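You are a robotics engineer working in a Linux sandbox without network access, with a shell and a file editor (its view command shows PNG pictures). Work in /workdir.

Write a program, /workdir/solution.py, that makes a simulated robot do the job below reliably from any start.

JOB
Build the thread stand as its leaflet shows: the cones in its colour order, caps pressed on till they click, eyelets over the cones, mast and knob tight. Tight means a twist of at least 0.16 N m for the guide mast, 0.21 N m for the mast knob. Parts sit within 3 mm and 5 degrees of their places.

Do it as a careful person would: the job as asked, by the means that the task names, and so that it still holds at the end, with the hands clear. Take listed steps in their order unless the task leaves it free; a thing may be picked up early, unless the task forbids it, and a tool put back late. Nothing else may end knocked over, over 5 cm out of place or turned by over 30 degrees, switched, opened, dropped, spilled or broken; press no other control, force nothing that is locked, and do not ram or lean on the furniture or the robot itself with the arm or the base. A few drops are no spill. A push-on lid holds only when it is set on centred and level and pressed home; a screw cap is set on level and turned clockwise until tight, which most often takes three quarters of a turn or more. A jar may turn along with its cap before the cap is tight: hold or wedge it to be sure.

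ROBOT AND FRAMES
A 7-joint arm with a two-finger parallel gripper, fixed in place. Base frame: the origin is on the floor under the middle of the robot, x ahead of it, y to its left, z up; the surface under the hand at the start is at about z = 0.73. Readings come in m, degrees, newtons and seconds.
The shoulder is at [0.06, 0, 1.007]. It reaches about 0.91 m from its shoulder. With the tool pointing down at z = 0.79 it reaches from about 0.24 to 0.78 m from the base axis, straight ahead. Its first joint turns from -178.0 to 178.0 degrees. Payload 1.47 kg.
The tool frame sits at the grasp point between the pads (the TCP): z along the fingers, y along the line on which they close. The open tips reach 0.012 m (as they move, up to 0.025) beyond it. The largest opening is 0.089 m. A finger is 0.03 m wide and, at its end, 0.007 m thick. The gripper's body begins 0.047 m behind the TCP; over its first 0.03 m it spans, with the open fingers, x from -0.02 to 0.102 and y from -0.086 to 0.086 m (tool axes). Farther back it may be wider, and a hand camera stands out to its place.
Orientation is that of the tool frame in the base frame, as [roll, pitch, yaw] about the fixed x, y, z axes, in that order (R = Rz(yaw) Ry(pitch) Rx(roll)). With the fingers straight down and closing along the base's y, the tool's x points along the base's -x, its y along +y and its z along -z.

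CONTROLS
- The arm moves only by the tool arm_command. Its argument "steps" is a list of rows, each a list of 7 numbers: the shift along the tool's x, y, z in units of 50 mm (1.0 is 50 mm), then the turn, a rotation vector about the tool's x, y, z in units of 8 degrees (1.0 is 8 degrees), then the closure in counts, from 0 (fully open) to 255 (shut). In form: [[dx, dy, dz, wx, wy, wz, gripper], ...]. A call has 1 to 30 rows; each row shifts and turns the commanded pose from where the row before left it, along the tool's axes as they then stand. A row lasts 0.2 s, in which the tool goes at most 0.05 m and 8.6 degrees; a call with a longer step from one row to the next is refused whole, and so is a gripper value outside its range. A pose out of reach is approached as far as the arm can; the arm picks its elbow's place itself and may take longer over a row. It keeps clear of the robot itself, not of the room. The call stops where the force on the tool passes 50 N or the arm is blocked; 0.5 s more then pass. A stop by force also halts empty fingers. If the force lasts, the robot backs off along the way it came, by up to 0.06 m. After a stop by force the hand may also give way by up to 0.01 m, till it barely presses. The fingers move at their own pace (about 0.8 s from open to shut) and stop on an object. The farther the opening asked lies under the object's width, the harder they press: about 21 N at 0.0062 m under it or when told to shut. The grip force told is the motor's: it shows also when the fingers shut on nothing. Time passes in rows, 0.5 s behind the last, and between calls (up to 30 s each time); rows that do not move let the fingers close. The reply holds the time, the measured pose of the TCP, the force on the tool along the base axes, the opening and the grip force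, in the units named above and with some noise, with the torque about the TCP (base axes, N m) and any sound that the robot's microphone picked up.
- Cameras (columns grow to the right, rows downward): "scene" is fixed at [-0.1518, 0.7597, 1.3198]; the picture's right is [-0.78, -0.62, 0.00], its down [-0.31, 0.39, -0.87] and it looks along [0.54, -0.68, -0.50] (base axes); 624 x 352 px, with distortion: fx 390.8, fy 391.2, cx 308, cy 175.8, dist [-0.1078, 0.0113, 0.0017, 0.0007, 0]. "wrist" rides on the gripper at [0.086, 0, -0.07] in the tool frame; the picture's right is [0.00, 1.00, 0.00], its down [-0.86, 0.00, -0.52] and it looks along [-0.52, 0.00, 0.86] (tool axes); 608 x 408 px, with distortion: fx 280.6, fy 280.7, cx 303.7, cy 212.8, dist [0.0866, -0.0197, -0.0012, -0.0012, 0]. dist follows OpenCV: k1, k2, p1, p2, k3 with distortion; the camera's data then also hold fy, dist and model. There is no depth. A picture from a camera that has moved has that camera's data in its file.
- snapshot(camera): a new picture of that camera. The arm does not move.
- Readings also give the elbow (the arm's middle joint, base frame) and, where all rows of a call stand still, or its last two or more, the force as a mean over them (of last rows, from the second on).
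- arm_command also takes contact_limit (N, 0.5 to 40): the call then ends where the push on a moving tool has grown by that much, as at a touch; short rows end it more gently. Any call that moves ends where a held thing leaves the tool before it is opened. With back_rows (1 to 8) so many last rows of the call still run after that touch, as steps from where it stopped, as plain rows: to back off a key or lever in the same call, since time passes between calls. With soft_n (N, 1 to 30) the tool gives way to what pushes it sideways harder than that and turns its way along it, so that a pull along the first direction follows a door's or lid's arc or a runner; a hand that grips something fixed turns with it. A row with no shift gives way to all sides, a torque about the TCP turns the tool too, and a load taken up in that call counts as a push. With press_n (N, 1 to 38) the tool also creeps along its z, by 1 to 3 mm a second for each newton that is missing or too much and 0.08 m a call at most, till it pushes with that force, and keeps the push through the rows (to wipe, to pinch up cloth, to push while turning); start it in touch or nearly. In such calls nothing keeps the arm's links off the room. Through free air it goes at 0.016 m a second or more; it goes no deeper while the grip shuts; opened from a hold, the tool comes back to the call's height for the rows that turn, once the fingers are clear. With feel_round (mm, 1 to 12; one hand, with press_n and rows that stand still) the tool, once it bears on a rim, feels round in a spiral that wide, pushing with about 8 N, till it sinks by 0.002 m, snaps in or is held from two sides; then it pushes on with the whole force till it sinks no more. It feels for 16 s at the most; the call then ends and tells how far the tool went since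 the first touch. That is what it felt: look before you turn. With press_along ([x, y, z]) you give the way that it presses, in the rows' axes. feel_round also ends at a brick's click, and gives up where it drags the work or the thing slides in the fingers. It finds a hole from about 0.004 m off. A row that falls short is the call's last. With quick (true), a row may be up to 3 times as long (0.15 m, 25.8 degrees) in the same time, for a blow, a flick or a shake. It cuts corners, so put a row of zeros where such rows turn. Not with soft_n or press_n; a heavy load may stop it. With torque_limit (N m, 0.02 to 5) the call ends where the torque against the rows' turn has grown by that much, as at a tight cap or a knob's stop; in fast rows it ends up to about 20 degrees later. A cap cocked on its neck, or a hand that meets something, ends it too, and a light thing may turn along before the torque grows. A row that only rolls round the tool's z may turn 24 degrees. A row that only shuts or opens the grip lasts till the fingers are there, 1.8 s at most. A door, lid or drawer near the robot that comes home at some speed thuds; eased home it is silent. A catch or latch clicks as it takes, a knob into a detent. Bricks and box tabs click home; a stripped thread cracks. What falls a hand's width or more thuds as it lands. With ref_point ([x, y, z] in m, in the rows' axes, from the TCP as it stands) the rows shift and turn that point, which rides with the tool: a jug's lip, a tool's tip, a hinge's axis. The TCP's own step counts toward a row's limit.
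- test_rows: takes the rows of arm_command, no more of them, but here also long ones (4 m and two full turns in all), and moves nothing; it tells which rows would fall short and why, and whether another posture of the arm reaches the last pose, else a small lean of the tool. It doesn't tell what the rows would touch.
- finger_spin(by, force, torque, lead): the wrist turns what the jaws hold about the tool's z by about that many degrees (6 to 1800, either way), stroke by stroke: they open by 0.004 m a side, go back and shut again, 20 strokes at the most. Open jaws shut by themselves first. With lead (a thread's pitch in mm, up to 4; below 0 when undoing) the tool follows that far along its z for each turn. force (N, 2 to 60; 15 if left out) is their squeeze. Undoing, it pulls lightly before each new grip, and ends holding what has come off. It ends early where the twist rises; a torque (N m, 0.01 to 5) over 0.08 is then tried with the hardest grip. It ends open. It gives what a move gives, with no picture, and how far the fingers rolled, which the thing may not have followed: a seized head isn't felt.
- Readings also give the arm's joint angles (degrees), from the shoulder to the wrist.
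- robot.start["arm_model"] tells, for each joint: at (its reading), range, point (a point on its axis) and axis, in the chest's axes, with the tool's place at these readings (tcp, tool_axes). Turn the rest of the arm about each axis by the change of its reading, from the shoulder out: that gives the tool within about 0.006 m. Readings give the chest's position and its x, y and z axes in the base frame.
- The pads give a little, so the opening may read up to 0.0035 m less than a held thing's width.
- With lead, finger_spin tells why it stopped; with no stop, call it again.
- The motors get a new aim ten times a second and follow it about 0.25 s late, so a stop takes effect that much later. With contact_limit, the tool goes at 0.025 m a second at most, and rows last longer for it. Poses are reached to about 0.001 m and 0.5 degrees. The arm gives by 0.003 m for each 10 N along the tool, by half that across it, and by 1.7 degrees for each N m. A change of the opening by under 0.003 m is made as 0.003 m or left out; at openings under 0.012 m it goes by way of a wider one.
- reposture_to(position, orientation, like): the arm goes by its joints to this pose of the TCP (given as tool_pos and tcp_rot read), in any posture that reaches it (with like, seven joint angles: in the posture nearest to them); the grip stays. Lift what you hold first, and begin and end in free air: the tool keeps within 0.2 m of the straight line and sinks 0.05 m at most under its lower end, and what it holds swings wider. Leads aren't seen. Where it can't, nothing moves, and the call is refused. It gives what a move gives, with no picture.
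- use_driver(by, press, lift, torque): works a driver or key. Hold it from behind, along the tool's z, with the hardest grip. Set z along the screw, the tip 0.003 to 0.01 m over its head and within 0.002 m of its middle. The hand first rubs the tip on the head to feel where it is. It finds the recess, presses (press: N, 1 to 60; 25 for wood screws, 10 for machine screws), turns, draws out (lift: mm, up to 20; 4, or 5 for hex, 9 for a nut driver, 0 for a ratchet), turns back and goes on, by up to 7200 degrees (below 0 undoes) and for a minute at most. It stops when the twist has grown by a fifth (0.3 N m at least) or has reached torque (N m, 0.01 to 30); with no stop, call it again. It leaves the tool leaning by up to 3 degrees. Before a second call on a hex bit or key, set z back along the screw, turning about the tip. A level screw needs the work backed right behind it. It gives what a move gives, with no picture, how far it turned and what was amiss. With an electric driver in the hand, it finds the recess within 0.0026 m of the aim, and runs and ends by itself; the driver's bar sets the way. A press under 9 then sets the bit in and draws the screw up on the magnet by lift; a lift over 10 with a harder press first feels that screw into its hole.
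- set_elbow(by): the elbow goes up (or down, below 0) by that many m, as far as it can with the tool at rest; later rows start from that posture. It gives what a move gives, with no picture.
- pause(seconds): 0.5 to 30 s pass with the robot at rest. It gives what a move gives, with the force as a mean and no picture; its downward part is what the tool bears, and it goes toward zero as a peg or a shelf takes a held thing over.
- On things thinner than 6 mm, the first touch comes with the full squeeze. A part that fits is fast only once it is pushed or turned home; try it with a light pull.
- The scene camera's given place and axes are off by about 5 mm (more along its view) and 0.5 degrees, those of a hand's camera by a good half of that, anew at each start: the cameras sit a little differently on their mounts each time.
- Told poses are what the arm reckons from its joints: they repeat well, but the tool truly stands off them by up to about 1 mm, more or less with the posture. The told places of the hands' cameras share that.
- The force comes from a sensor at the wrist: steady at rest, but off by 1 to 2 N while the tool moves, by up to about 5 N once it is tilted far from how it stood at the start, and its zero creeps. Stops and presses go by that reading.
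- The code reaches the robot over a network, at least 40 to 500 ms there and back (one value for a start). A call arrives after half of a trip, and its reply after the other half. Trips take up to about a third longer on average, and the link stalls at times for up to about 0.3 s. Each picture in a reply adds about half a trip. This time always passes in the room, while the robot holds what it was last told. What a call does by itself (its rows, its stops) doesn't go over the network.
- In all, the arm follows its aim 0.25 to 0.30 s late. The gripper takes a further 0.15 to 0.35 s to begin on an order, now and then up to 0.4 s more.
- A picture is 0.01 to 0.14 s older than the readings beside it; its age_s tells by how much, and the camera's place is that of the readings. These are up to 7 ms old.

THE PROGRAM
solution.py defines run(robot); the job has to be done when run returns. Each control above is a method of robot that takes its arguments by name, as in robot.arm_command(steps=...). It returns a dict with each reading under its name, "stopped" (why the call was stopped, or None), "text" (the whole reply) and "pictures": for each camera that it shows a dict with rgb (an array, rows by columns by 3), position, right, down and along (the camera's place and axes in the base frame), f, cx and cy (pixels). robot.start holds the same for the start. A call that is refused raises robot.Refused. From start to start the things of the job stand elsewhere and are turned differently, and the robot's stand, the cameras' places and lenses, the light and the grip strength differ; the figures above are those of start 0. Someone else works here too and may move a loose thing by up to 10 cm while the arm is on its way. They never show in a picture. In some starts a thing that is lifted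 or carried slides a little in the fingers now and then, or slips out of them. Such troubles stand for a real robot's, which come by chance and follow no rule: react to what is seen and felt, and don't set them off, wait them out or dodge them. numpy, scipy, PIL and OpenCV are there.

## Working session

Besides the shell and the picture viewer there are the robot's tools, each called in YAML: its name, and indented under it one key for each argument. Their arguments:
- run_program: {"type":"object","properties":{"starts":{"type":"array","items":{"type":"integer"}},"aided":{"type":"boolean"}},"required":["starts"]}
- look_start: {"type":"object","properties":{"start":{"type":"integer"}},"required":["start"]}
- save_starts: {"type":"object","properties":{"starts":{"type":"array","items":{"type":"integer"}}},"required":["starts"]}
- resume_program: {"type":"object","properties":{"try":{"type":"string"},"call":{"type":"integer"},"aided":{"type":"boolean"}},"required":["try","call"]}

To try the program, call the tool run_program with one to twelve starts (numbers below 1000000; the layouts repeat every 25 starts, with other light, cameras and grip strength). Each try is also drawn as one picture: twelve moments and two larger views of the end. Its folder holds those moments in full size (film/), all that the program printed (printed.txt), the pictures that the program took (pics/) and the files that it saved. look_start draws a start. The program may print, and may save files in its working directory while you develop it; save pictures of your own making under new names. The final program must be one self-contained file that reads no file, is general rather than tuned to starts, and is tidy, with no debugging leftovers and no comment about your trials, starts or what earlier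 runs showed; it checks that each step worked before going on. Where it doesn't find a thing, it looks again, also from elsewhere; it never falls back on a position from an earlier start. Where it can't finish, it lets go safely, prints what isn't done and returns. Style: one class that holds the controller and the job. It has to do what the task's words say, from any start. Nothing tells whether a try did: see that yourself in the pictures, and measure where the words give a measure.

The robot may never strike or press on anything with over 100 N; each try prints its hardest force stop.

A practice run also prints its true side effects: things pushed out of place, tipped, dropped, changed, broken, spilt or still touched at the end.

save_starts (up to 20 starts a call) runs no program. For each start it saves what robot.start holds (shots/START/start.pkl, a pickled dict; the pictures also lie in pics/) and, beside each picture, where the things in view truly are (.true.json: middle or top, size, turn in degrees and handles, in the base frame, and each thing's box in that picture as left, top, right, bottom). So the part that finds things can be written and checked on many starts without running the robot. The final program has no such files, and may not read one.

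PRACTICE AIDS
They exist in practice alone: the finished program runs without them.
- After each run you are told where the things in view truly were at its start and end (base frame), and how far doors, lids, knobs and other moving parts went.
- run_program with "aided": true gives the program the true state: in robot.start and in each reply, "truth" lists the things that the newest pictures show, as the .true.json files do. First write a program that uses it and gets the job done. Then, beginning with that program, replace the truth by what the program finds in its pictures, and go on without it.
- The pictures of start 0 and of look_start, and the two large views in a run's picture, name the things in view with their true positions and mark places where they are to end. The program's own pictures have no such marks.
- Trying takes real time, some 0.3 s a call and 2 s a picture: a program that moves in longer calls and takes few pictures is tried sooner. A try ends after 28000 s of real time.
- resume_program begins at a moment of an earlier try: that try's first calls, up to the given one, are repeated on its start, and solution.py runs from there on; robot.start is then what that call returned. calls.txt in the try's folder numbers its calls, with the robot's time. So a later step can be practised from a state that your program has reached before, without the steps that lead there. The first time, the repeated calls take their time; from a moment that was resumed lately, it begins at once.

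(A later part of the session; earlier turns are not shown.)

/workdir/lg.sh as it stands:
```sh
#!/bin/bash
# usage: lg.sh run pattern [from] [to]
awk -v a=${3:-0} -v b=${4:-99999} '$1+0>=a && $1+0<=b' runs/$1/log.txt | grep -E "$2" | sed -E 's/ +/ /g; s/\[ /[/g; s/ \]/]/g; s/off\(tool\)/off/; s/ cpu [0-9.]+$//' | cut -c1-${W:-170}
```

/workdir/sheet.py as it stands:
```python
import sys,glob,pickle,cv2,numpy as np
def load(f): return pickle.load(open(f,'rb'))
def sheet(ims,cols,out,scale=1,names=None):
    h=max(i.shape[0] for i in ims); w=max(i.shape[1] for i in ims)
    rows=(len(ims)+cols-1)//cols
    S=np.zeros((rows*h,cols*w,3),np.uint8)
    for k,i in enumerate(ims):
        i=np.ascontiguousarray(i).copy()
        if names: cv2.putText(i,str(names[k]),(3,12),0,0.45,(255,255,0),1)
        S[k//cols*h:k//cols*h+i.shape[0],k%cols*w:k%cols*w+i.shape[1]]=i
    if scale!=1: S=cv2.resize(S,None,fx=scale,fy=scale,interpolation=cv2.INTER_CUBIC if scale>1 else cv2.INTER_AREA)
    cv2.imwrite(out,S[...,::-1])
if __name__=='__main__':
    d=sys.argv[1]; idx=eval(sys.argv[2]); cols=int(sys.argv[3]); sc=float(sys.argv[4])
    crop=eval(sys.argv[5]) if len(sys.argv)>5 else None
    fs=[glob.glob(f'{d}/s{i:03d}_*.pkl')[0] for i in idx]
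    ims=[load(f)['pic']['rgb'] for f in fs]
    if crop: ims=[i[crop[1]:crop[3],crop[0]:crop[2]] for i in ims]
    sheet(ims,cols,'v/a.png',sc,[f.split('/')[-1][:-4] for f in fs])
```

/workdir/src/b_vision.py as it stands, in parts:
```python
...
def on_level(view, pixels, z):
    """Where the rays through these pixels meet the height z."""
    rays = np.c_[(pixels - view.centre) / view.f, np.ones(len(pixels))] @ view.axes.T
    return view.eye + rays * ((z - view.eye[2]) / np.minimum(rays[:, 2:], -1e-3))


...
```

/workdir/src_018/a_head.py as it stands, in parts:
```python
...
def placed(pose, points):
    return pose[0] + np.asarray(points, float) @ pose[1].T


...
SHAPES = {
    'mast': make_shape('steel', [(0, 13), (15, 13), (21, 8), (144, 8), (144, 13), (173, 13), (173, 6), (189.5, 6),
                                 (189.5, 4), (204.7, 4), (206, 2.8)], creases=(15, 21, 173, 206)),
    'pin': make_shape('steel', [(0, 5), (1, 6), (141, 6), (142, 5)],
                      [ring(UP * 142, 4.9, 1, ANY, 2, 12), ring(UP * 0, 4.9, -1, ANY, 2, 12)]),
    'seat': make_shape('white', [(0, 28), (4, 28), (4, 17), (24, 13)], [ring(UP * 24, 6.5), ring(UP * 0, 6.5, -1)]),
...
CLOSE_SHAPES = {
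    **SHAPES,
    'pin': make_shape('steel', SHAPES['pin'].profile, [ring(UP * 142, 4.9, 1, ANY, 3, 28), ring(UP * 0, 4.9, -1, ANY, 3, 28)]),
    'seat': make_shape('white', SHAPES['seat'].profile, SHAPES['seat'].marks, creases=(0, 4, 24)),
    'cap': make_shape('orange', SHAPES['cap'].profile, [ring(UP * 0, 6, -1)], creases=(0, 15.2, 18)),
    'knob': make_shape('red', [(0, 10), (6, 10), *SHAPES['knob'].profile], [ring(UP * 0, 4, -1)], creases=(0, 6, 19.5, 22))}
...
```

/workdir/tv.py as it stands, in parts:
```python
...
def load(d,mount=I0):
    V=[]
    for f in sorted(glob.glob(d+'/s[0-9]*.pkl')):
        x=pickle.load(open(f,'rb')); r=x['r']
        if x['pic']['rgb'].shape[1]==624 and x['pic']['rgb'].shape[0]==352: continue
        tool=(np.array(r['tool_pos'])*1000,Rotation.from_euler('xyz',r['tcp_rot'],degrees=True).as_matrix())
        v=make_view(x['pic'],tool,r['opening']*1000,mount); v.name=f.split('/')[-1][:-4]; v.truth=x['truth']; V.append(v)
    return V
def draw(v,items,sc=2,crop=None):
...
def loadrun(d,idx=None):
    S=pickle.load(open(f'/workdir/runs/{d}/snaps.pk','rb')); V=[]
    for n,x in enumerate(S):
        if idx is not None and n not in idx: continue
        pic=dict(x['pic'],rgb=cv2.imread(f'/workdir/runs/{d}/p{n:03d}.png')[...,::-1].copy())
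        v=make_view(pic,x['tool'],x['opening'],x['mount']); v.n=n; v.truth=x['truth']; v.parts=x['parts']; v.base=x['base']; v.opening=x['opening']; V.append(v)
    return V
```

run_program:
  starts: [4,23,27,30,34,35,36,37,39,42,46,47]
  aided: true

```text
start 4: the program ran to its end; ended at 1280 s after 566 calls; force stops 0; side effects: none; picture: runs/019_start4/film.png
truly, at the start (base frame, m): spool pin middle [0.577, 0.293, 0.81], turned -45.0 degrees; cone seat middle [0.513, 0.128, 0.751], turned 80.0 degrees; red thread cone middle [0.178, 0.57, 0.791], turned 120.0 degrees; spool pin middle [0.61, 0.26, 0.81], turned -45.0 degrees; cone seat middle [0.653, 0.149, 0.751], turned 47.0 degrees; yellow thread cone middle [0.17, 0.693, 0.791], turned -45.0 degrees; spool pin middle [0.642, 0.228, 0.81], turned -45.0 degrees; cone seat middle [0.755, 0.15, 0.749], turned 45.0 degrees; blue thread cone middle [0.237, 0.626, 0.791], turned -45.0 degrees; spool pin middle [0.675, 0.195, 0.81], turned -45.0 degrees; cone seat middle [0.554, -0.016, 0.751], turned -94.0 degrees; green thread cone middle [0.088, 0.405, 0.791], turned 130.0 degrees; thread guide middle [0.288, 0.288, 0.761], turned -45.0 degrees; spool cap middle [0.21, 0.501, 0.748], turned 120.0 degrees; spool cap middle [0.129, 0.513, 0.748], turned 78.0 degrees; spool cap middle [-0.022, 0.491, 0.745], turned -83.0 degrees
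truly, at the end (base frame, m): cone seat middle [0.306, 0.468, 0.776], turned 142.0 degrees; red thread cone middle [0.306, 0.467, 0.82], turned 100.0 degrees; cone seat middle [0.414, 0.361, 0.776], turned 35.0 degrees; yellow thread cone middle [0.359, 0.414, 0.82], turned -68.0 degrees; cone seat middle [0.468, 0.306, 0.776], turned 34.0 degrees; blue thread cone middle [0.414, 0.361, 0.82], turned -124.0 degrees; cone seat middle [0.36, 0.414, 0.776], turned -61.0 degrees; green thread cone middle [0.468, 0.307, 0.82], turned 95.0 degrees; thread guide middle [0.41, 0.41, 0.946], turned -45.0 degrees; spool cap middle [0.306, 0.468, 0.883], turned 109.0 degrees; spool cap middle [0.36, 0.414, 0.883], turned 58.0 degrees; spool cap middle [0.468, 0.306, 0.883], turned -158.0 degrees; spool cap middle [0.414, 0.36, 0.883], turned 12.0 degrees; guide mast middle [0.429, 0.429, 0.867], turned -168.0 degrees; mast knob middle [0.429, 0.429, 0.967], turned 49.0 degrees; thread stand base middle [0.401, 0.402, 0.757], turned -45.0 degrees
The thread stand is built.

start 23: the program ran to its end; ended at 1002 s after 575 calls; force stops 0; side effects: none; picture: runs/019_start23/film.png
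truly, at the start (base frame, m): spool pin middle [0.577, 0.293, 0.81], turned -45.0 degrees; cone seat middle [0.567, 0.178, 0.751], turned -66.0 degrees; red thread cone middle [0.213, 0.53, 0.791], turned 145.0 degrees; spool pin middle [0.61, 0.26, 0.81], turned -45.0 degrees; cone seat middle [0.789, 0.176, 0.747], turned 143.0 degrees; yellow thread cone middle [0.165, 0.7, 0.791], turned 36.0 degrees; spool pin middle [0.642, 0.228, 0.81], turned -45.0 degrees; cone seat middle [0.424, 0.073, 0.751], turned 121.0 degrees; blue thread cone middle [0.237, 0.626, 0.791], turned -45.0 degrees; spool pin middle [0.675, 0.195, 0.81], turned -45.0 degrees; cone seat middle [0.566, -0.023, 0.751], turned 54.0 degrees; green thread cone middle [0.106, 0.622, 0.791], turned -45.0 degrees; thread guide middle [0.288, 0.288, 0.761], turned -45.0 degrees; spool cap middle [0.165, 0.396, 0.748], turned 15.0 degrees; spool cap middle [0.074, 0.532, 0.748], turned 58.0 degrees; spool cap middle [0.03, 0.492, 0.748], turned -24.0 degrees
truly, at the end (base frame, m): cone seat middle [0.307, 0.468, 0.776], turned -23.0 degrees; red thread cone middle [0.307, 0.468, 0.82], turned 135.0 degrees; cone seat middle [0.468, 0.306, 0.776], turned 13.0 degrees; yellow thread cone middle [0.359, 0.414, 0.82], turned 13.0 degrees; cone seat middle [0.414, 0.36, 0.776], turned 154.0 degrees; blue thread cone middle [0.415, 0.36, 0.82], turned -83.0 degrees; cone seat middle [0.36, 0.414, 0.776], turned 90.0 degrees; green thread cone middle [0.468, 0.306, 0.82], turned -114.0 degrees; thread guide middle [0.41, 0.41, 0.946], turned -45.0 degrees; spool cap middle [0.307, 0.467, 0.883], turned 7.0 degrees; spool cap middle [0.36, 0.414, 0.883], turned 35.0 degrees; spool cap middle [0.414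, 0.36, 0.883], turned -32.0 degrees; spool cap middle [0.468, 0.306, 0.883], turned -101.0 degrees; guide mast middle [0.429, 0.429, 0.867], turned -167.0 degrees; mast knob middle [0.429, 0.429, 0.967], turned 172.0 degrees; thread stand base middle [0.401, 0.401, 0.757], turned -45.0 degrees
The thread stand is built.

start 27: the program ran to its end; ended at 1984 s after 1052 calls; force stops 0; side effects: none; picture: runs/019_start27/film.png
truly, at the start (base frame, m): spool pin middle [0.615, -0.051, 0.81], turned -90.0 degrees; cone seat middle [0.563, -0.288, 0.747], turned -68.0 degrees; red thread cone middle [0.477, 0.436, 0.791], turned 50.0 degrees; spool pin middle [0.615, -0.097, 0.81], turned -90.0 degrees; cone seat middle [0.551, -0.132, 0.751], turned -19.0 degrees; yellow thread cone middle [0.61, 0.52, 0.791], turned -90.0 degrees; spool pin middle [0.615, -0.143, 0.81], turned -90.0 degrees; cone seat middle [0.437, -0.122, 0.751], turned -109.0 degrees; blue thread cone middle [0.61, 0.425, 0.791], turned -90.0 degrees; spool pin middle [0.615, -0.189, 0.81], turned -90.0 degrees; cone seat middle [0.383, -0.213, 0.751], turned 140.0 degrees; green thread cone middle [0.515, 0.515, 0.791], turned -90.0 degrees; thread guide middle [0.407, 0.15, 0.761], turned -90.0 degrees; spool cap middle [0.403, 0.546, 0.748], turned -92.0 degrees; spool cap middle [0.352, 0.472, 0.748], turned 29.0 degrees; spool cap middle [0.405, 0.468, 0.748], turned -90.0 degrees
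truly, at the end (base frame, m): cone seat middle [0.548, 0.037, 0.776], turned -41.0 degrees; red thread cone middle [0.548, 0.263, 0.82], turned 25.0 degrees; cone seat middle [0.548, 0.189, 0.776], turned -43.0 degrees; yellow thread cone middle [0.548, 0.19, 0.82], turned 107.0 degrees; cone seat middle [0.547, 0.264, 0.776], turned -61.0 degrees; blue thread cone middle [0.549, 0.113, 0.82], turned -113.0 degrees; cone seat middle [0.548, 0.113, 0.776], turned -162.0 degrees; green thread cone middle [0.548, 0.037, 0.82], turned -128.0 degrees; thread guide middle [0.58, 0.15, 0.946], turned -90.0 degrees; spool cap middle [0.548, 0.113, 0.883], turned -158.0 degrees; spool cap middle [0.547, 0.264, 0.883], turned -41.0 degrees; spool cap middle [0.547, 0.189, 0.883], turned -71.0 degrees; spool cap middle [0.547, 0.036, 0.883], turned -130.0 degrees; guide mast middle [0.607, 0.15, 0.867], turned -69.0 degrees; mast knob middle [0.607, 0.15, 0.967], turned 79.0 degrees; thread stand base middle [0.568, 0.15, 0.757], turned -90.0 degrees
Trying again, as the red slipped out of the fingers.
Trying again, as the cap slipped out of the fingers.
Trying again, as the cap slipped out of the fingers.
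Trying again, as the knob slipped out of the fingers.
The thread stand is built.

start 30: the program ran to its end; ended at 1143 s after 586 calls; force stops 0; side effects: none; picture: runs/019_start30/film.png
truly, at the start (base frame, m): spool pin middle [0.648, 0.293, 0.81], turned -45.0 degrees; cone seat middle [0.641, 0.173, 0.751], turned -134.0 degrees; red thread cone middle [0.277, 0.526, 0.791], turned -160.0 degrees; spool pin middle [0.68, 0.26, 0.81], turned -45.0 degrees; cone seat middle [0.831, 0.209, 0.747], turned -121.0 degrees; yellow thread cone middle [0.24, 0.693, 0.791], turned -45.0 degrees; spool pin middle [0.713, 0.228, 0.81], turned -45.0 degrees; cone seat middle [0.8, 0.102, 0.747], turned 27.0 degrees; blue thread cone middle [0.308, 0.626, 0.791], turned -45.0 degrees; spool pin middle [0.745, 0.195, 0.81], turned -45.0 degrees; cone seat middle [0.582, 0.09, 0.751], turned -139.0 degrees; green thread cone middle [0.177, 0.622, 0.791], turned -45.0 degrees; thread guide middle [0.359, 0.288, 0.761], turned -45.0 degrees; spool cap middle [0.173, 0.386, 0.748], turned -103.0 degrees; spool cap middle [0.104, 0.449, 0.748], turned -89.0 degrees; spool cap middle [0.152, 0.508, 0.748], turned 88.0 degrees
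truly, at the end (base frame, m): cone seat middle [0.377, 0.467, 0.776], turned -88.0 degrees; red thread cone middle [0.377, 0.467, 0.82], turned -171.0 degrees; cone seat middle [0.538, 0.306, 0.776], turned -70.0 degrees; yellow thread cone middle [0.431, 0.415, 0.82], turned -103.0 degrees; cone seat middle [0.485, 0.36, 0.776], turned 92.0 degrees; blue thread cone middle [0.485, 0.36, 0.82], turned -102.0 degrees; cone seat middle [0.431, 0.414, 0.776], turned -68.0 degrees; green thread cone middle [0.538, 0.306, 0.82], turned -92.0 degrees; thread guide middle [0.481, 0.41, 0.946], turned -45.0 degrees; spool cap middle [0.538, 0.306, 0.883], turned 168.0 degrees; spool cap middle [0.485, 0.36, 0.883], turned -169.0 degrees; spool cap middle [0.377, 0.467, 0.883], turned 63.0 degrees; spool cap middle [0.431, 0.414, 0.883], turned 3.0 degrees; guide mast middle [0.5, 0.429, 0.867], turned -167.0 degrees; mast knob middle [0.5, 0.429, 0.967], turned -14.0 degrees; thread stand base middle [0.472, 0.401, 0.757], turned -45.0 degrees
Trying again, as the fingers did not close on the seat.
The thread stand is built.

start 34: the program ran to its end; ended at 986 s after 580 calls; force stops 0; side effects: none; picture: runs/019_start34/film.png
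truly, at the start (base frame, m): spool pin middle [0.665, -0.101, 0.81], turned -90.0 degrees; cone seat middle [0.607, -0.122, 0.751], turned -3.0 degrees; red thread cone middle [0.511, 0.334, 0.791], turned -128.0 degrees; spool pin middle [0.665, -0.147, 0.81], turned -90.0 degrees; cone seat middle [0.738, -0.319, 0.742], turned 136.0 degrees; yellow thread cone middle [0.66, 0.47, 0.791], turned -90.0 degrees; spool pin middle [0.665, -0.193, 0.81], turned -90.0 degrees; cone seat middle [0.598, -0.285, 0.751], turned -148.0 degrees; blue thread cone middle [0.66, 0.375, 0.791], turned -90.0 degrees; spool pin middle [0.665, -0.239, 0.81], turned -90.0 degrees; cone seat middle [0.484, -0.116, 0.751], turned -158.0 degrees; green thread cone middle [0.565, 0.465, 0.791], turned -90.0 degrees; thread guide middle [0.458, 0.1, 0.761], turned -90.0 degrees; spool cap middle [0.4, 0.272, 0.748], turned -92.0 degrees; spool cap middle [0.443, 0.402, 0.748], turned 17.0 degrees; spool cap middle [0.505, 0.413, 0.748], turned 37.0 degrees
truly, at the end (base frame, m): cone seat middle [0.597, 0.138, 0.776], turned -12.0 degrees; red thread cone middle [0.597, 0.214, 0.82], turned -142.0 degrees; cone seat middle [0.598, -0.014, 0.776], turned 166.0 degrees; yellow thread cone middle [0.597, 0.138, 0.82], turned -134.0 degrees; cone seat middle [0.597, 0.062, 0.776], turned -103.0 degrees; blue thread cone middle [0.598, 0.062, 0.82], turned -100.0 degrees; cone seat middle [0.597, 0.215, 0.776], turned -104.0 degrees; green thread cone middle [0.598, -0.013, 0.82], turned -116.0 degrees; thread guide middle [0.63, 0.1, 0.946], turned -89.0 degrees; spool cap middle [0.598, -0.013, 0.883], turned -133.0 degrees; spool cap middle [0.597, 0.062, 0.883], turned -68.0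 degrees; spool cap middle [0.597, 0.138, 0.883], turned 10.0 degrees; spool cap middle [0.597, 0.214, 0.883], turned 176.0 degrees; guide mast middle [0.657, 0.1, 0.867], turned 165.0 degrees; mast knob middle [0.657, 0.1, 0.967], turned 47.0 degrees; thread stand base middle [0.618, 0.1, 0.757], turned -90.0 degrees
The thread stand is built.

start 35: the program ran to its end; ended at 1036 s after 580 calls; force stops 0; side effects: none; picture: runs/019_start35/film.png
truly, at the start (base frame, m): spool pin middle [0.648, 0.293, 0.81], turned -45.0 degrees; cone seat middle [0.598, 0.209, 0.751], turned -45.0 degrees; red thread cone middle [0.251, 0.504, 0.791], turned -12.0 degrees; spool pin middle [0.68, 0.26, 0.81], turned -45.0 degrees; cone seat middle [0.786, 0.132, 0.751], turned 58.0 degrees; yellow thread cone middle [0.24, 0.693, 0.791], turned -45.0 degrees; spool pin middle [0.713, 0.228, 0.81], turned -45.0 degrees; cone seat middle [0.525, 0.097, 0.751], turned -88.0 degrees; blue thread cone middle [0.308, 0.626, 0.791], turned -45.0 degrees; spool pin middle [0.745, 0.195, 0.81], turned -45.0 degrees; cone seat middle [0.586, 0.001, 0.751], turned -107.0 degrees; green thread cone middle [0.177, 0.622, 0.791], turned -45.0 degrees; thread guide middle [0.359, 0.288, 0.761], turned -45.0 degrees; spool cap middle [0.185, 0.419, 0.748], turned 57.0 degrees; spool cap middle [0.127, 0.591, 0.748], turned 122.0 degrees; spool cap middle [0.132, 0.511, 0.748], turned -45.0 degrees
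truly, at the end (base frame, m): cone seat middle [0.377, 0.468, 0.776], turned -12.0 degrees; red thread cone middle [0.377, 0.469, 0.82], turned -23.0 degrees; cone seat middle [0.484, 0.36, 0.776], turned 170.0 degrees; yellow thread cone middle [0.431, 0.415, 0.82], turned -86.0 degrees; cone seat middle [0.539, 0.307, 0.776], turned -69.0 degrees; blue thread cone middle [0.485, 0.36, 0.82], turned -87.0 degrees; cone seat middle [0.431, 0.415, 0.776], turned -105.0 degrees; green thread cone middle [0.539, 0.307, 0.82], turned -118.0 degrees; thread guide middle [0.481, 0.41, 0.946], turned -45.0 degrees; spool cap middle [0.538, 0.306, 0.883], turned 13.0 degrees; spool cap middle [0.485, 0.36, 0.883], turned 88.0 degrees; spool cap middle [0.377, 0.468, 0.883], turned -57.0 degrees; spool cap middle [0.431, 0.414, 0.883], turned 65.0 degrees; guide mast middle [0.5, 0.429, 0.867], turned -26.0 degrees; mast knob middle [0.5, 0.429, 0.967], turned 174.0 degrees; thread stand base middle [0.472, 0.402, 0.757], turned -45.0 degrees
The thread stand is built.

start 36: the program ran to its end; ended at 1294 s after 620 calls; force stops 0; side effects: none; picture: runs/019_start36/film.png
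truly, at the start (base frame, m): spool pin middle [0.612, 0.328, 0.81], turned -45.0 degrees; cone seat middle [0.528, 0.191, 0.751], turned 58.0 degrees; red thread cone middle [0.209, 0.59, 0.791], turned -45.0 degrees; spool pin middle [0.645, 0.296, 0.81], turned -45.0 degrees; cone seat middle [0.543, 0.021, 0.751], turned 26.0 degrees; yellow thread cone middle [0.205, 0.728, 0.791], turned -45.0 degrees; spool pin middle [0.677, 0.263, 0.81], turned -45.0 degrees; cone seat middle [0.637, 0.152, 0.751], turned 3.0 degrees; blue thread cone middle [0.272, 0.661, 0.791], turned -45.0 degrees; spool pin middle [0.71, 0.231, 0.81], turned -45.0 degrees; cone seat middle [0.559, 0.113, 0.751], turned -45.0 degrees; green thread cone middle [0.115, 0.624, 0.791], turned 97.0 degrees; thread guide middle [0.324, 0.324, 0.761], turned -45.0 degrees; spool cap middle [0.228, 0.513, 0.748], turned 179.0 degrees; spool cap middle [0.165, 0.537, 0.748], turned -145.0 degrees; spool cap middle [0.049, 0.476, 0.744], turned -42.0 degrees
truly, at the end (base frame, m): cone seat middle [0.342, 0.503, 0.776], turned 90.0 degrees; red thread cone middle [0.342, 0.502, 0.82], turned -62.0 degrees; cone seat middle [0.449, 0.395, 0.776], turned 45.0 degrees; yellow thread cone middle [0.395, 0.448, 0.82], turned -81.0 degrees; cone seat middle [0.395, 0.449, 0.776], turned 62.0 degrees; blue thread cone middle [0.449, 0.396, 0.82], turned -69.0 degrees; cone seat middle [0.503, 0.341, 0.776], turned -31.0 degrees; green thread cone middle [0.503, 0.341, 0.82], turned 51.0 degrees; thread guide middle [0.445, 0.445, 0.946], turned -45.0 degrees; spool cap middle [0.341, 0.503, 0.883], turned 165.0 degrees; spool cap middle [0.395, 0.449, 0.883], turned -176.0 degrees; spool cap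 middle [0.449, 0.395, 0.883], turned 180.0 degrees; spool cap middle [0.503, 0.342, 0.883], turned -131.0 degrees; guide mast middle [0.465, 0.465, 0.867], turned -158.0 degrees; mast knob middle [0.465, 0.465, 0.967], turned -96.0 degrees; thread stand base middle [0.437, 0.437, 0.757], turned -45.0 degrees
Trying again, as the seat is not where it was.
The thread stand is built.

start 37: the program ran to its end; ended at 1239 s after 586 calls; force stops 0; side effects: none; picture: runs/019_start37/film.png
truly, at the start (base frame, m): spool pin middle [0.648, 0.293, 0.81], turned -45.0 degrees; cone seat middle [0.601, -0.003, 0.751], turned 132.0 degrees; red thread cone middle [0.218, 0.553, 0.791], turned -177.0 degrees; spool pin middle [0.68, 0.26, 0.81], turned -45.0 degrees; cone seat middle [0.647, 0.1, 0.751], turned 156.0 degrees; yellow thread cone middle [0.24, 0.693, 0.791], turned -45.0 degrees; spool pin middle [0.713, 0.228, 0.81], turned -45.0 degrees; cone seat middle [0.53, 0.141, 0.751], turned -45.0 degrees; blue thread cone middle [0.308, 0.626, 0.791], turned -45.0 degrees; spool pin middle [0.745, 0.195, 0.81], turned -45.0 degrees; cone seat middle [0.781, 0.25, 0.747], turned 180.0 degrees; green thread cone middle [0.137, 0.587, 0.791], turned -38.0 degrees; thread guide middle [0.359, 0.288, 0.761], turned -45.0 degrees; spool cap middle [0.02, 0.559, 0.744], turned 68.0 degrees; spool cap middle [0.174, 0.47, 0.748], turned -45.0 degrees; spool cap middle [0.189, 0.651, 0.748], turned -87.0 degrees
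truly, at the end (base frame, m): cone seat middle [0.431, 0.414, 0.776], turned -123.0 degrees; red thread cone middle [0.377, 0.467, 0.82], turned 165.0 degrees; cone seat middle [0.377, 0.468, 0.776], turned -150.0 degrees; yellow thread cone middle [0.431, 0.414, 0.82], turned -110.0 degrees; cone seat middle [0.485, 0.36, 0.776], turned -45.0 degrees; blue thread cone middle [0.484, 0.36, 0.82], turned -110.0 degrees; cone seat middle [0.539, 0.306, 0.776], turned -140.0 degrees; green thread cone middle [0.539, 0.307, 0.82], turned -91.0 degrees; thread guide middle [0.481, 0.41, 0.946], turned -45.0 degrees; spool cap middle [0.485, 0.36, 0.883], turned 18.0 degrees; spool cap middle [0.377, 0.468, 0.883], turned -71.0 degrees; spool cap middle [0.431, 0.414, 0.883], turned -65.0 degrees; spool cap middle [0.538, 0.306, 0.883], turned 51.0 degrees; guide mast middle [0.5, 0.429, 0.867], turned -162.0 degrees; mast knob middle [0.5, 0.429, 0.967], turned 7.0 degrees; thread stand base middle [0.472, 0.402, 0.757], turned -45.0 degrees
Trying again, as the cap is not where it was.
The thread stand is built.

start 39: the program ran to its end; ended at 1166 s after 638 calls; force stops 0; side effects: none; picture: runs/019_start39/film.png
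truly, at the start (base frame, m): spool pin middle [0.565, -0.151, 0.81], turned -90.0 degrees; cone seat middle [0.633, -0.194, 0.747], turned -167.0 degrees; red thread cone middle [0.425, 0.302, 0.791], turned 143.0 degrees; spool pin middle [0.565, -0.197, 0.81], turned -90.0 degrees; cone seat middle [0.553, -0.395, 0.747], turned 27.0 degrees; yellow thread cone middle [0.56, 0.42, 0.791], turned -90.0 degrees; spool pin middle [0.565, -0.243, 0.81], turned -90.0 degrees; cone seat middle [0.338, -0.162, 0.751], turned 103.0 degrees; blue thread cone middle [0.56, 0.325, 0.791], turned -90.0 degrees; spool pin middle [0.565, -0.289, 0.81], turned -90.0 degrees; cone seat middle [0.391, -0.397, 0.747], turned -94.0 degrees; green thread cone middle [0.368, 0.412, 0.791], turned 175.0 degrees; thread guide middle [0.358, 0.05, 0.761], turned -90.0 degrees; spool cap middle [0.28, -0.015, 0.744], turned 110.0 degrees; spool cap middle [0.318, 0.296, 0.748], turned -167.0 degrees; spool cap middle [0.304, 0.352, 0.748], turned -123.0 degrees
truly, at the end (base frame, m): cone seat middle [0.497, 0.088, 0.776], turned -163.0 degrees; red thread cone middle [0.499, 0.163, 0.82], turned 126.0 degrees; cone seat middle [0.497, 0.012, 0.776], turned 110.0 degrees; yellow thread cone middle [0.497, 0.088, 0.82], turned -102.0 degrees; cone seat middle [0.498, 0.164, 0.776], turned 152.0 degrees; blue thread cone middle [0.497, 0.012, 0.82], turned -125.0 degrees; cone seat middle [0.497, -0.064, 0.776], turned -57.0 degrees; green thread cone middle [0.497, -0.064, 0.82], turned 114.0 degrees; thread guide middle [0.53, 0.05, 0.946], turned -90.0 degrees; spool cap middle [0.498, 0.164, 0.883], turned 133.0 degrees; spool cap middle [0.497, -0.064, 0.883], turned 139.0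 degrees; spool cap middle [0.497, 0.088, 0.883], turned 180.0 degrees; spool cap middle [0.497, 0.012, 0.883], turned 163.0 degrees; guide mast middle [0.557, 0.05, 0.867], turned -78.0 degrees; mast knob middle [0.557, 0.05, 0.967], turned -56.0 degrees; thread stand base middle [0.518, 0.05, 0.757], turned -90.0 degrees
Trying again, as the yellow slipped out of the fingers.
Trying again, as the blue slipped out of the fingers.
Trying again, as the guide slipped out of the fingers.
The thread stand is built.

start 42: the program ran to its end; ended at 1020 s after 573 calls; force stops 0; side effects: none; picture: runs/019_start42/film.png
truly, at the start (base frame, m): spool pin middle [0.399, -0.471, 0.81], turned -135.0 degrees; cone seat middle [0.266, -0.64, 0.751], turned 107.0 degrees; red thread cone middle [0.628, -0.068, 0.791], turned 164.0 degrees; spool pin middle [0.366, -0.504, 0.81], turned -135.0 degrees; cone seat middle [0.248, -0.531, 0.751], turned -46.0 degrees; yellow thread cone middle [0.799, -0.064, 0.791], turned -135.0 degrees; spool pin middle [0.334, -0.536, 0.81], turned -135.0 degrees; cone seat middle [0.241, -0.34, 0.751], turned 94.0 degrees; blue thread cone middle [0.732, -0.131, 0.791], turned -135.0 degrees; spool pin middle [0.301, -0.569, 0.81], turned -135.0 degrees; cone seat middle [0.139, -0.383, 0.751], turned -120.0 degrees; green thread cone middle [0.697, 0.013, 0.791], turned 111.0 degrees; thread guide middle [0.394, -0.182, 0.761], turned -135.0 degrees; spool cap middle [0.47, 0.005, 0.744], turned 7.0 degrees; spool cap middle [0.663, 0.084, 0.748], turned -150.0 degrees; spool cap middle [0.553, -0.024, 0.748], turned 127.0 degrees
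truly, at the end (base frame, m): cone seat middle [0.413, -0.362, 0.776], turned 141.0 degrees; red thread cone middle [0.574, -0.2, 0.82], turned 150.0 degrees; cone seat middle [0.574, -0.2, 0.776], turned 6.0 degrees; yellow thread cone middle [0.521, -0.253, 0.82], turned -156.0 degrees; cone seat middle [0.467, -0.308, 0.776], turned 118.0 degrees; blue thread cone middle [0.467, -0.309, 0.82], turned -177.0 degrees; cone seat middle [0.521, -0.254, 0.776], turned -94.0 degrees; green thread cone middle [0.414, -0.363, 0.82], turned 34.0 degrees; thread guide middle [0.516, -0.304, 0.946], turned -134.0 degrees; spool cap middle [0.413, -0.362, 0.883], turned -22.0 degrees; spool cap middle [0.574, -0.2, 0.883], turned 179.0 degrees; spool cap middle [0.52, -0.254, 0.883], turned 80.0 degrees; spool cap middle [0.467, -0.308, 0.883], turned 21.0 degrees; guide mast middle [0.536, -0.323, 0.867], turned -112.0 degrees; mast knob middle [0.535, -0.323, 0.967], turned -85.0 degrees; thread stand base middle [0.508, -0.295, 0.757], turned -135.0 degrees
The thread stand is built.

start 46: the program ran to its end; ended at 1025 s after 547 calls; force stops 0; side effects: none; picture: runs/019_start46/film.png
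truly, at the start (base frame, m): spool pin middle [0.565, -0.201, 0.81], turned -90.0 degrees; cone seat middle [0.64, -0.335, 0.742], turned -118.0 degrees; red thread cone middle [0.465, 0.27, 0.791], turned -90.0 degrees; spool pin middle [0.565, -0.247, 0.81], turned -90.0 degrees; cone seat middle [0.501, -0.308, 0.751], turned -63.0 degrees; yellow thread cone middle [0.56, 0.37, 0.791], turned -90.0 degrees; spool pin middle [0.565, -0.293, 0.81], turned -90.0 degrees; cone seat middle [0.516, -0.445, 0.747], turned -16.0 degrees; blue thread cone middle [0.56, 0.275, 0.791], turned -90.0 degrees; spool pin middle [0.565, -0.339, 0.81], turned -90.0 degrees; cone seat middle [0.41, -0.373, 0.751], turned -76.0 degrees; green thread cone middle [0.465, 0.365, 0.791], turned -90.0 degrees; thread guide middle [0.358, 0.0, 0.761], turned -90.0 degrees; spool cap middle [0.437, 0.209, 0.748], turned -80.0 degrees; spool cap middle [0.387, 0.262, 0.748], turned 175.0 degrees; spool cap middle [0.327, 0.328, 0.748], turned 81.0 degrees
truly, at the end (base frame, m): cone seat middle [0.497, -0.038, 0.776], turned -116.0 degrees; red thread cone middle [0.498, 0.113, 0.82], turned -108.0 degrees; cone seat middle [0.498, 0.114, 0.776], turned 22.0 degrees; yellow thread cone middle [0.497, 0.037, 0.82], turned -149.0 degrees; cone seat middle [0.497, -0.115, 0.776], turned 19.0 degrees; blue thread cone middle [0.497, -0.039, 0.82], turned -155.0 degrees; cone seat middle [0.497, 0.038, 0.776], turned -51.0 degrees; green thread cone middle [0.497, -0.114, 0.82], turned -148.0 degrees; thread guide middle [0.53, 0.0, 0.946], turned -90.0 degrees; spool cap middle [0.497, 0.114, 0.883], turned -101.0 degrees; spool cap middle [0.497, -0.038, 0.883], turned 84.0 degrees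; spool cap middle [0.497, -0.114, 0.883], turned 4.0 degrees; spool cap middle [0.497, 0.038, 0.883], turned -7.0 degrees; guide mast middle [0.557, 0.0, 0.867], turned 142.0 degrees; mast knob middle [0.557, 0.0, 0.967], turned 10.0 degrees; thread stand base middle [0.518, 0.0, 0.757], turned -90.0 degrees
The thread stand is built.

start 47: the program ran to its end; ended at 1084 s after 541 calls; force stops 0; side effects: none; picture: runs/019_start47/film.png
truly, at the start (base frame, m): spool pin middle [0.615, -0.101, 0.81], turned -90.0 degrees; cone seat middle [0.553, -0.119, 0.751], turned -25.0 degrees; red thread cone middle [0.515, 0.37, 0.791], turned -90.0 degrees; spool pin middle [0.615, -0.147, 0.81], turned -90.0 degrees; cone seat middle [0.627, -0.344, 0.747], turned -175.0 degrees; yellow thread cone middle [0.61, 0.47, 0.791], turned -90.0 degrees; spool pin middle [0.615, -0.193, 0.81], turned -90.0 degrees; cone seat middle [0.383, -0.231, 0.751], turned -120.0 degrees; blue thread cone middle [0.61, 0.375, 0.791], turned -90.0 degrees; spool pin middle [0.615, -0.239, 0.81], turned -90.0 degrees; cone seat middle [0.439, -0.324, 0.75], turned 12.0 degrees; green thread cone middle [0.517, 0.474, 0.791], turned -92.0 degrees; thread guide middle [0.407, 0.1, 0.761], turned -90.0 degrees; spool cap middle [0.333, 0.499, 0.745], turned -106.0 degrees; spool cap middle [0.443, 0.353, 0.748], turned -180.0 degrees; spool cap middle [0.359, 0.397, 0.748], turned -41.0 degrees
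truly, at the end (base frame, m): cone seat middle [0.547, 0.214, 0.776], turned 12.0 degrees; red thread cone middle [0.548, 0.214, 0.82], turned -103.0 degrees; cone seat middle [0.548, 0.062, 0.776], turned -81.0 degrees; yellow thread cone middle [0.548, 0.138, 0.82], turned -104.0 degrees; cone seat middle [0.547, 0.138, 0.776], turned -50.0 degrees; blue thread cone middle [0.548, 0.062, 0.82], turned -106.0 degrees; cone seat middle [0.548, -0.014, 0.776], turned 58.0 degrees; green thread cone middle [0.549, -0.014, 0.82], turned -134.0 degrees; thread guide middle [0.58, 0.1, 0.946], turned -89.0 degrees; spool cap middle [0.548, -0.014, 0.883], turned -177.0 degrees; spool cap middle [0.547, 0.214, 0.883], turned 152.0 degrees; spool cap middle [0.547, 0.062, 0.883], turned -119.0 degrees; spool cap middle [0.547, 0.138, 0.883], turned 53.0 degrees; guide mast middle [0.607, 0.1, 0.867], turned -60.0 degrees; mast knob middle [0.607, 0.1, 0.967], turned -147.0 degrees; thread stand base middle [0.568, 0.1, 0.757], turned -90.0 degrees
The thread stand is built.
```

```bash
cd /workdir; cp -r src src_019; for r in 27 39; do ./lg.sh 019_start$r "PRINT|RECOVER|BOARD|TIDY|STEP|END" 400 | cut -c1-130; echo; done; grep -h END runs/019_*/log.txt
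```

```text
 406 c202 === STEP seat [0. -38. 0.] real 1057
 442 c221 === STEP seat [0. -114. 0.] real 1117
 484 c242 === STEP red [0. 114. 0.] real 1184
 503 c251 PRINT Trying again, as the red slipped out of the fingers.
 516 c258 BOARD [547.7 150.3 764.9] -0.00
 516 c258 RECOVER red [477.3 436.2 821.8]
 534 c265 RECOVERED red [478.3 438.7 794.5] err [0.3 0.7 3.5] tilt 0.0/0 
 573 c286 === STEP yellow [0. 38. 0.] real 1310
 615 c306 === STEP blue [0. -38. 0.] real 1372
 653 c326 === STEP green [0. -114. 0.] real 1445
 693 c347 === STEP cap [0. 114. 0.] real 1517
 724 c363 PRINT Trying again, as the cap slipped out of the fingers.
 736 c370 BOARD [547.7 150.3 764.9] -0.00
 736 c370 RECOVER cap [546.9 264.1 936.7]
 763 c382 RECOVERED cap [482.2 341.8 748.6] err [1.2 -0.2 0.6] tilt 178.0/180 
 774 c387 plan TIDY cap cost 40.8 pick [544. 40.4 766. 84.6 -49.1 -34.4] place [460.7 -14.2 766.4 84.2 32.9 -12.] lift 2.6 lean -1
 781 c390 plan TIDY cap cost 39.3 pick [545.3 40.4 766. 79.3 -52.1 -29.8] place [460.7 -14.2 766.4 84.2 32.9 -12.] lift 2.6 lean -
 803 c402 RECOVER cap [512.8 -96.5 757.8]
 815 c409 RECOVERED cap [508.7 -91.9 755.2] err [0.7 0.1 2.2] tilt 90.9/90 
 828 c416 plan TIDY cap cost 31.9 pick [461.6 -10.7 772.9 82.3 -19.3 17.3] place [478.8 -19.8 766.6 109.8 46. -0.] lift 3.9 lean -
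 834 c419 plan TIDY cap cost 28.9 pick [461.7 -10.7 772.9 81.8 -19.1 17.4] place [476.1 -19.8 766.4 99.8 45.3 -8.] lift 4.1 lean -
 856 c430 RECOVER cap [511.6 -146.1 757.]
 869 c437 RECOVERED cap [512.2 -149.1 751.3] err [0.2 -0.1 3.3] tilt 2.0/0 
 912 c465 === STEP cap [0. 38. 0.] real 1889
 934 c477 PRINT Trying again, as the cap slipped out of the fingers.
 945 c484 BOARD [547.7 150.3 764.9] -0.00
 945 c484 RECOVER cap [532. 249. 918.3]
 969 c492 RECOVERED cap [507.2 340.2 749.8] err [1.2 0.2 1.8] tilt 177.1/180 
 978 c497 plan TIDY cap cost 39.4 pick [565.9 38.6 766. 71.4 -56.4 -20.5] place [457.7 -14.1 766.4 74.1 30.3 -17.5] lift 2.6 lean 
 984 c500 plan TIDY cap cost 38.8 pick [564.9 38.7 767. 77.3 -59.3 -28.9] place [457.3 -14.3 767.1 74.3 25.1 -14.5] lift 1.9 lean 
1008 c512 RECOVER cap [512.3 -96.6 756.6]
1021 c519 RECOVERED cap [515.1 -95.7 756.1] err [0.1 0.3 3.1] tilt 90.6/90 
1034 c526 plan TIDY cap cost 25.2 pick [467.2 -11.1 768.3 72. -21. 11.7] place [478.2 -19.2 764.9 109.2 46. -0.] lift 5.5 lean -66
1040 c529 plan TIDY cap cost 21.4 pick [467.4 -11. 768.5 71.9 -21. 11.7] place [478.1 -19.2 764.8 109.2 46. -0.] lift 5.6 lean -66
1062 c540 RECOVER cap [511.2 -147.2 758.5]
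1075 c547 RECOVERED cap [511.7 -148.6 750.8] err [0.7 0.4 2.8] tilt 1.5/0 
1119 c576 === STEP cap [0. -38. 0.] real 2251
1164 c606 === STEP cap [0. -114. 0.] real 2358
1209 c635 === STEP guide [60. 0. 0.] real 2478
1280 c686 === STEP knob [60. 0. 0.] real 2635
1290 c691 plan TIDY knob cost 54.3 pick [679.2 -16.7 759.1 281.3 -23.9 2.2] place [470.9 42.2 759.9 117.8 -24.3 -66.7] lift 6.7 le
1296 c694 plan TIDY knob cost 53.7 pick [679.7 -16.8 758.5 276.8 -17.7 3.1] place [471.2 42.1 759.6 117.9 -24.6 -67.7] lift 8.8 le
1320 c706 RECOVER knob [425.2 309.8 763.8]
1334 c713 RECOVERED knob [429. 309.1 752.] tilt 87.2 
1342 c718 plan TIDY knob cost 15.0 pick [472.7 41.8 764.6 118.8 -21.9 -62.3] place [468.1 -13. 768.4 123. 22.6 8.2] lift 0.1 lean 
1347 c721 plan TIDY knob cost 12.5 pick [472.8 41.9 764.6 117.6 -23.1 -61.8] place [466.7 -13.1 768.4 113.1 23.6 4.2] lift 0.1 lea
1369 c732 RECOVER knob [512.1 -96. 750.8]
1381 c739 RECOVERED knob [514. -99.3 753.3] tilt 175.3 
1395 c746 plan TIDY knob cost 41.3 pick [466.7 -14.1 765.9 283.1 60. -1.] place [361.8 0.7 767.6 279.3 -34.5 -6.1] lift 1.3 lean -
1401 c749 plan TIDY knob cost 41.4 pick [466.6 -14.1 765.9 283.1 60. -1.] place [361.8 0.7 767.6 279.3 -34.5 -6.1] lift 1.3 lean -
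1422 c760 RECOVER knob [424.5 -11.9 757.5]
1435 c767 RECOVERED knob [420.6 -20.1 752.1] tilt 92.7 
1443 c772 plan TIDY knob cost 15.1 pick [356.8 -0.6 765.9 102.5 -58.7 -12.4] place [465.3 -13.3 767.6 103.3 30. -0.] lift 1.2 lean
1448 c775 plan TIDY knob cost 14.9 pick [356.5 -0.5 765.9 102.7 -58.6 -12.7] place [465.4 -13.3 767.6 103.3 30. -0.] lift 1.2 lean
1460 c780 PRINT Trying again, as the knob slipped out of the fingers.
1479 c790 BOARD [547.7 150.3 764.9] -0.00
1479 c790 RECOVER knob [512.8 -95.4 799.8]
1504 c797 RECOVERED knob [513. -112.5 753.2] tilt 177.4 
1512 c802 plan TIDY knob cost 40.9 pick [468.9 -15.5 765.9 281.8 59.9 -3.9] place [357.8 -1.8 767.6 281.8 -34.5 -6.1] lift 1.2 lea
1519 c805 plan TIDY knob cost 41.2 pick [468.8 -15.6 765.9 281.8 59.9 -3.9] place [357.7 -1.8 767.6 281.8 -34.5 -6.1] lift 1.3 lea
1540 c816 RECOVER knob [420.6 -27.5 758.2]
1553 c823 RECOVERED knob [423.2 -31.1 752.1] tilt 92.2 
1561 c828 plan TIDY knob cost 15.9 pick [359.9 -2.4 767. 102.6 -53.1 -9.6] place [465.6 -13.4 766.7 103.4 36. -0.] lift 2.1 lean -
1566 c831 plan TIDY knob cost 15.7 pick [360. -2.3 767. 102.2 -53.2 -9.3] place [465.6 -13.5 766.7 103.5 36. -0.] lift 2.1 lean -3
1587 c842 RECOVER knob [512.6 -95.9 755.2]
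1600 c849 RECOVERED knob [514. -96.4 752.8] tilt 175.3 
1612 c856 plan TIDY knob cost 41.2 pick [464.2 -13.7 765.9 276. 59.5 -8.] place [361.8 0.7 767.6 279.3 -34.5 -6.1] lift 1.3 lean -
1619 c859 plan TIDY knob cost 41.4 pick [464.8 -13.7 765.9 278.1 59.7 -5.8] place [361.8 0.7 767.6 279.3 -34.5 -6.1] lift 1.3 lean
1641 c871 RECOVER knob [424.4 -11.8 756.6]
1654 c878 RECOVERED knob [426.5 -19.1 752.] tilt 90.7 
1661 c883 plan TIDY knob cost 14.9 pick [363.2 -0.3 765.9 99.8 -59.2 -9.9] place [465.3 -13.3 767.6 103.3 30. -0.] lift 1.2 lean -
1667 c886 plan TIDY knob cost 14.7 pick [363.4 -0.3 765.9 99.5 -59.2 -9.6] place [465.4 -13.3 767.6 103.3 30. -0.] lift 1.2 lean -
1688 c897 RECOVER knob [512.4 -95.9 755.1]
1700 c904 RECOVERED knob [514. -93. 754.1] tilt 176.6 
1712 c911 plan TIDY knob cost 41.1 pick [463.8 -13.2 765.9 277. 59.6 -6.5] place [361.8 0.6 767.6 279.4 -34.5 -6.1] lift 1.2 lean 
1720 c914 plan TIDY knob cost 41.3 pick [463.8 -13.3 765.9 277. 59.6 -6.5] place [361.8 0.7 767.6 279.3 -34.5 -6.1] lift 1.3 lean 
1742 c925 RECOVER knob [424.9 -12.2 758.8]
1754 c932 RECOVERED knob [427.4 -14.9 750.9] tilt 89.5 
1762 c937 plan TIDY knob cost 17.1 pick [369.3 -3.5 768.6 102.7 35.5 5.7] place [477.4 41.9 763.2 98.1 -34.7 -41.4] lift 4.0 lean 
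1768 c940 plan TIDY knob cost 16.6 pick [369. -3.5 768.6 102.6 35.5 5.7] place [477.4 41.9 763.2 98.1 -34.7 -41.4] lift 4.0 lean 5
1789 c951 RECOVER knob [425.5 309.7 754.9]
1802 c958 RECOVERED knob [424.3 310.2 750.8] tilt 2.1 
1979 c1049 PRINT The thread stand is built.
1984 c1052 END real 3553

 433 c226 === STEP seat [0. -114. 0.] real 1075
 474 c247 === STEP red [0. 114. 0.] real 1144
 509 c265 === STEP yellow [0. 38. 0.] real 1207
 527 c275 PRINT Trying again, as the yellow slipped out of the fingers.
 542 c282 BOARD [496.9 50.2 765.3] 0.01
 542 c282 RECOVER yellow [559.7 420.1 849.2]
 561 c289 RECOVERED yellow [556.5 431.1 794.4] err [-0.5 0.1 3.4] tilt 0.0/0 
 598 c308 === STEP blue [0. -38. 0.] real 1319
 616 c319 PRINT Trying again, as the blue slipped out of the fingers.
 629 c326 BOARD [496.9 50.2 765.3] 0.01
 629 c326 RECOVER blue [559.3 321. 838.6]
 647 c333 RECOVERED blue [559.5 325.8 794.2] err [-0.5 -0.2 3.2] tilt 0.0/0 
 684 c353 === STEP green [0. -114. 0.] real 1454
 724 c373 === STEP cap [0. 114. 0.] real 1528
 767 c404 === STEP cap [0. 38. 0.] real 1634
 807 c432 === STEP cap [0. -38. 0.] real 1734
 849 c462 === STEP cap [0. -114. 0.] real 1851
 889 c489 === STEP guide [60. 0. 0.] real 1956
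 904 c499 PRINT Trying again, as the guide slipped out of the fingers.
 918 c506 BOARD [496.9 50.2 765.3] 0.01
 918 c506 RECOVER guide [385.6 49.1 798.5]
 939 c513 RECOVERED guide [368.3 49.2 761.1] err [-0.7 -0.8 0.1] tilt 0.3/0 
 988 c545 === STEP knob [60. 0. 0.] real 2119
1162 c635 PRINT The thread stand is built.
1166 c638 END real 2578

1002 c575  END real 2417 cpu 124
1984 c1052  END real 3553 cpu 236
1142 c586  END real 2636 cpu 122
 986 c580  END real 2383 cpu 119
1036 c580  END real 2447 cpu 117
1293 c620  END real 2781 cpu 128
1239 c586  END real 2802 cpu 136
1166 c638  END real 2578 cpu 149
1280 c566  END real 2755 cpu 122
1020 c573  END real 2466 cpu 124
1025 c547  END real 2359 cpu 120
1084 c541  END real 2556 cpu 123
```

```bash
cd /workdir; ./lg.sh 019_start27 "examine|hold|took" 1285 1800 | cut -c1-140; cat > t48.py <<'E'
from tv import *
run=sys.argv[1]; kind=sys.argv[2]; ims=[]
S=pickle.load(open(f'runs/{run}/snaps.pk','rb'))
for n in [int(a) for a in sys.argv[3].split(',')]:
    v=loadrun(run,[n])[0]; nxt=S[min(n+1,len(S)-1)]
    c=on_level(v,v.centre[None],745)[0]
    p=min([p for k,p,h in v.parts if k==kind and p is not None],key=lambda p:np.linalg.norm(p[0]-c))
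    ims+= [draw(v,[],4,(placed(p,SHAPES[kind].middle),130)),draw(v,[(CLOSE_SHAPES[kind],p)],4,(placed(p,SHAPES[kind].middle),130))]
sheet(ims,6,'v/a.png')
E
```

```text
1290 c691 examine knob True [143, 144] [710. -201.4 741.7] tilt 180.0 q0.77
1296 c694 examine knob True [143, 144, 145] [709.9 -201.2 741.2] tilt 180.0 q0.76
1303 c697 took knob o30.0 grasp [-1.1 -0. 7.7]
1312 c702 hold knob moved [-0.3 -0.4 0.9] [-0. 3.7 0.] [428.1 310.4 791.5] tilt 86.3 q0.32 snap 146
1342 c718 examine knob True [150, 151] [428.9 309.2 755.] tilt 90.0 q0.77
1347 c721 examine knob True [150, 151, 152] [428.5 309.5 754.6] tilt 90.0 q0.81
1353 c723 took knob o29.5 grasp [2.7 0. 30.1]
1361 c728 hold knob moved [-5. 0. -1.4] [0. -9.8 -0.] [512.3 -93.9 789.] tilt 9.8 q0.58 snap 153
1395 c746 examine knob True [157, 158] [512.9 -99.7 750.4] tilt 180.0 q0.93
1401 c749 examine knob True [157, 158, 159] [512.8 -99.8 750.2] tilt 180.0 q0.93
1407 c751 took knob o30.0 grasp [2.5 0. 14.3]
1414 c756 hold knob moved [-0.8 0.1 -1.2] [-0. 3.8 -0.] [424.2 -11.9 791.2] tilt 88.9 q0.40 snap 160
1443 c772 examine knob True [164, 165] [420.2 -20. 754.9] tilt 90.0 q0.83
1448 c775 examine knob True [164, 165, 166] [420.1 -19.7 754.6] tilt 90.0 q0.79
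1454 c777 took knob o28.8 grasp [3.8 -0. 30.6]
1512 c802 examine knob True [172, 173] [512.6 -111.9 750.7] tilt 180.0 q0.94
1519 c805 examine knob True [172, 173, 174] [512.5 -112.1 750.4] tilt 180.0 q0.93
1525 c807 took knob o29.3 grasp [3. -0. 13.6]
1532 c812 hold knob moved [-3.9 -0. 0.6] [0. 4.7 0.] [421.2 -30.8 791.5] tilt 89.8 q0.63 snap 175
1561 c828 examine knob True [179, 180] [422.4 -30.5 754.8] tilt 90.0 q0.80
1566 c831 examine knob True [179, 180, 181] [422.4 -30.3 754.7] tilt 90.0 q0.78
1572 c833 took knob o28.8 grasp [6.1 0. 28.5]
1579 c838 hold knob moved [1.3 0. 2.3] [-0. 14.1 0.] [513.2 -92.9 783.2] tilt 14.5 q0.85 snap 182
1612 c856 examine knob True [186, 187] [513. -96. 750.6] tilt 180.0 q0.93
1619 c859 examine knob True [186, 187, 188] [512.9 -96.2 750.3] tilt 180.0 q0.93
1626 c862 took knob o29.3 grasp [3. -0. 14.7]
1634 c867 hold knob moved [0.5 0.3 0.6] [-0. 2.8 -0.] [425.1 -11.8 788.7] tilt 87.9 q0.25 snap 189
1661 c883 examine knob True [193, 194] [425.9 -18.4 754.9] tilt 90.0 q0.79
1667 c886 examine knob True [193, 194, 195] [426.1 -18.3 754.7] tilt 90.0 q0.79
1673 c888 took knob o28.8 grasp [4. -0. 29.5]
1680 c893 hold knob moved [-1.1 -0.1 -5.] [0. -8.1 -0.] [513.6 -99.4 791.4] tilt 8.2 q0.61 snap 196
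1712 c911 examine knob True [200, 201] [513. -92.5 750.7] tilt 180.0 q0.94
1720 c914 examine knob True [200, 201, 202] [512.9 -92.7 750.4] tilt 180.0 q0.93
1726 c916 took knob o29.5 grasp [2.7 -0. 13.7]
1733 c921 hold knob moved [-5.2 -0. 1.1] [-0. 4.8 -0.] [425.2 -17.1 791.4] tilt 90.1 q0.60 snap 203
1762 c937 examine knob True [207, 208] [426.6 -10.6 754.7] tilt 90.0 q0.95
1768 c940 examine knob True [207, 208, 209] [426.4 -10.6 754.8] tilt 90.0 q0.97
1774 c942 took knob o28.8 grasp [-11.2 -0. 24.8]
1782 c947 hold knob moved [1.3 -0.5 0.9] [-0. 1.6 -0.] [426.8 310.6 786.4] tilt 1.7 q1.00 snap 210
```

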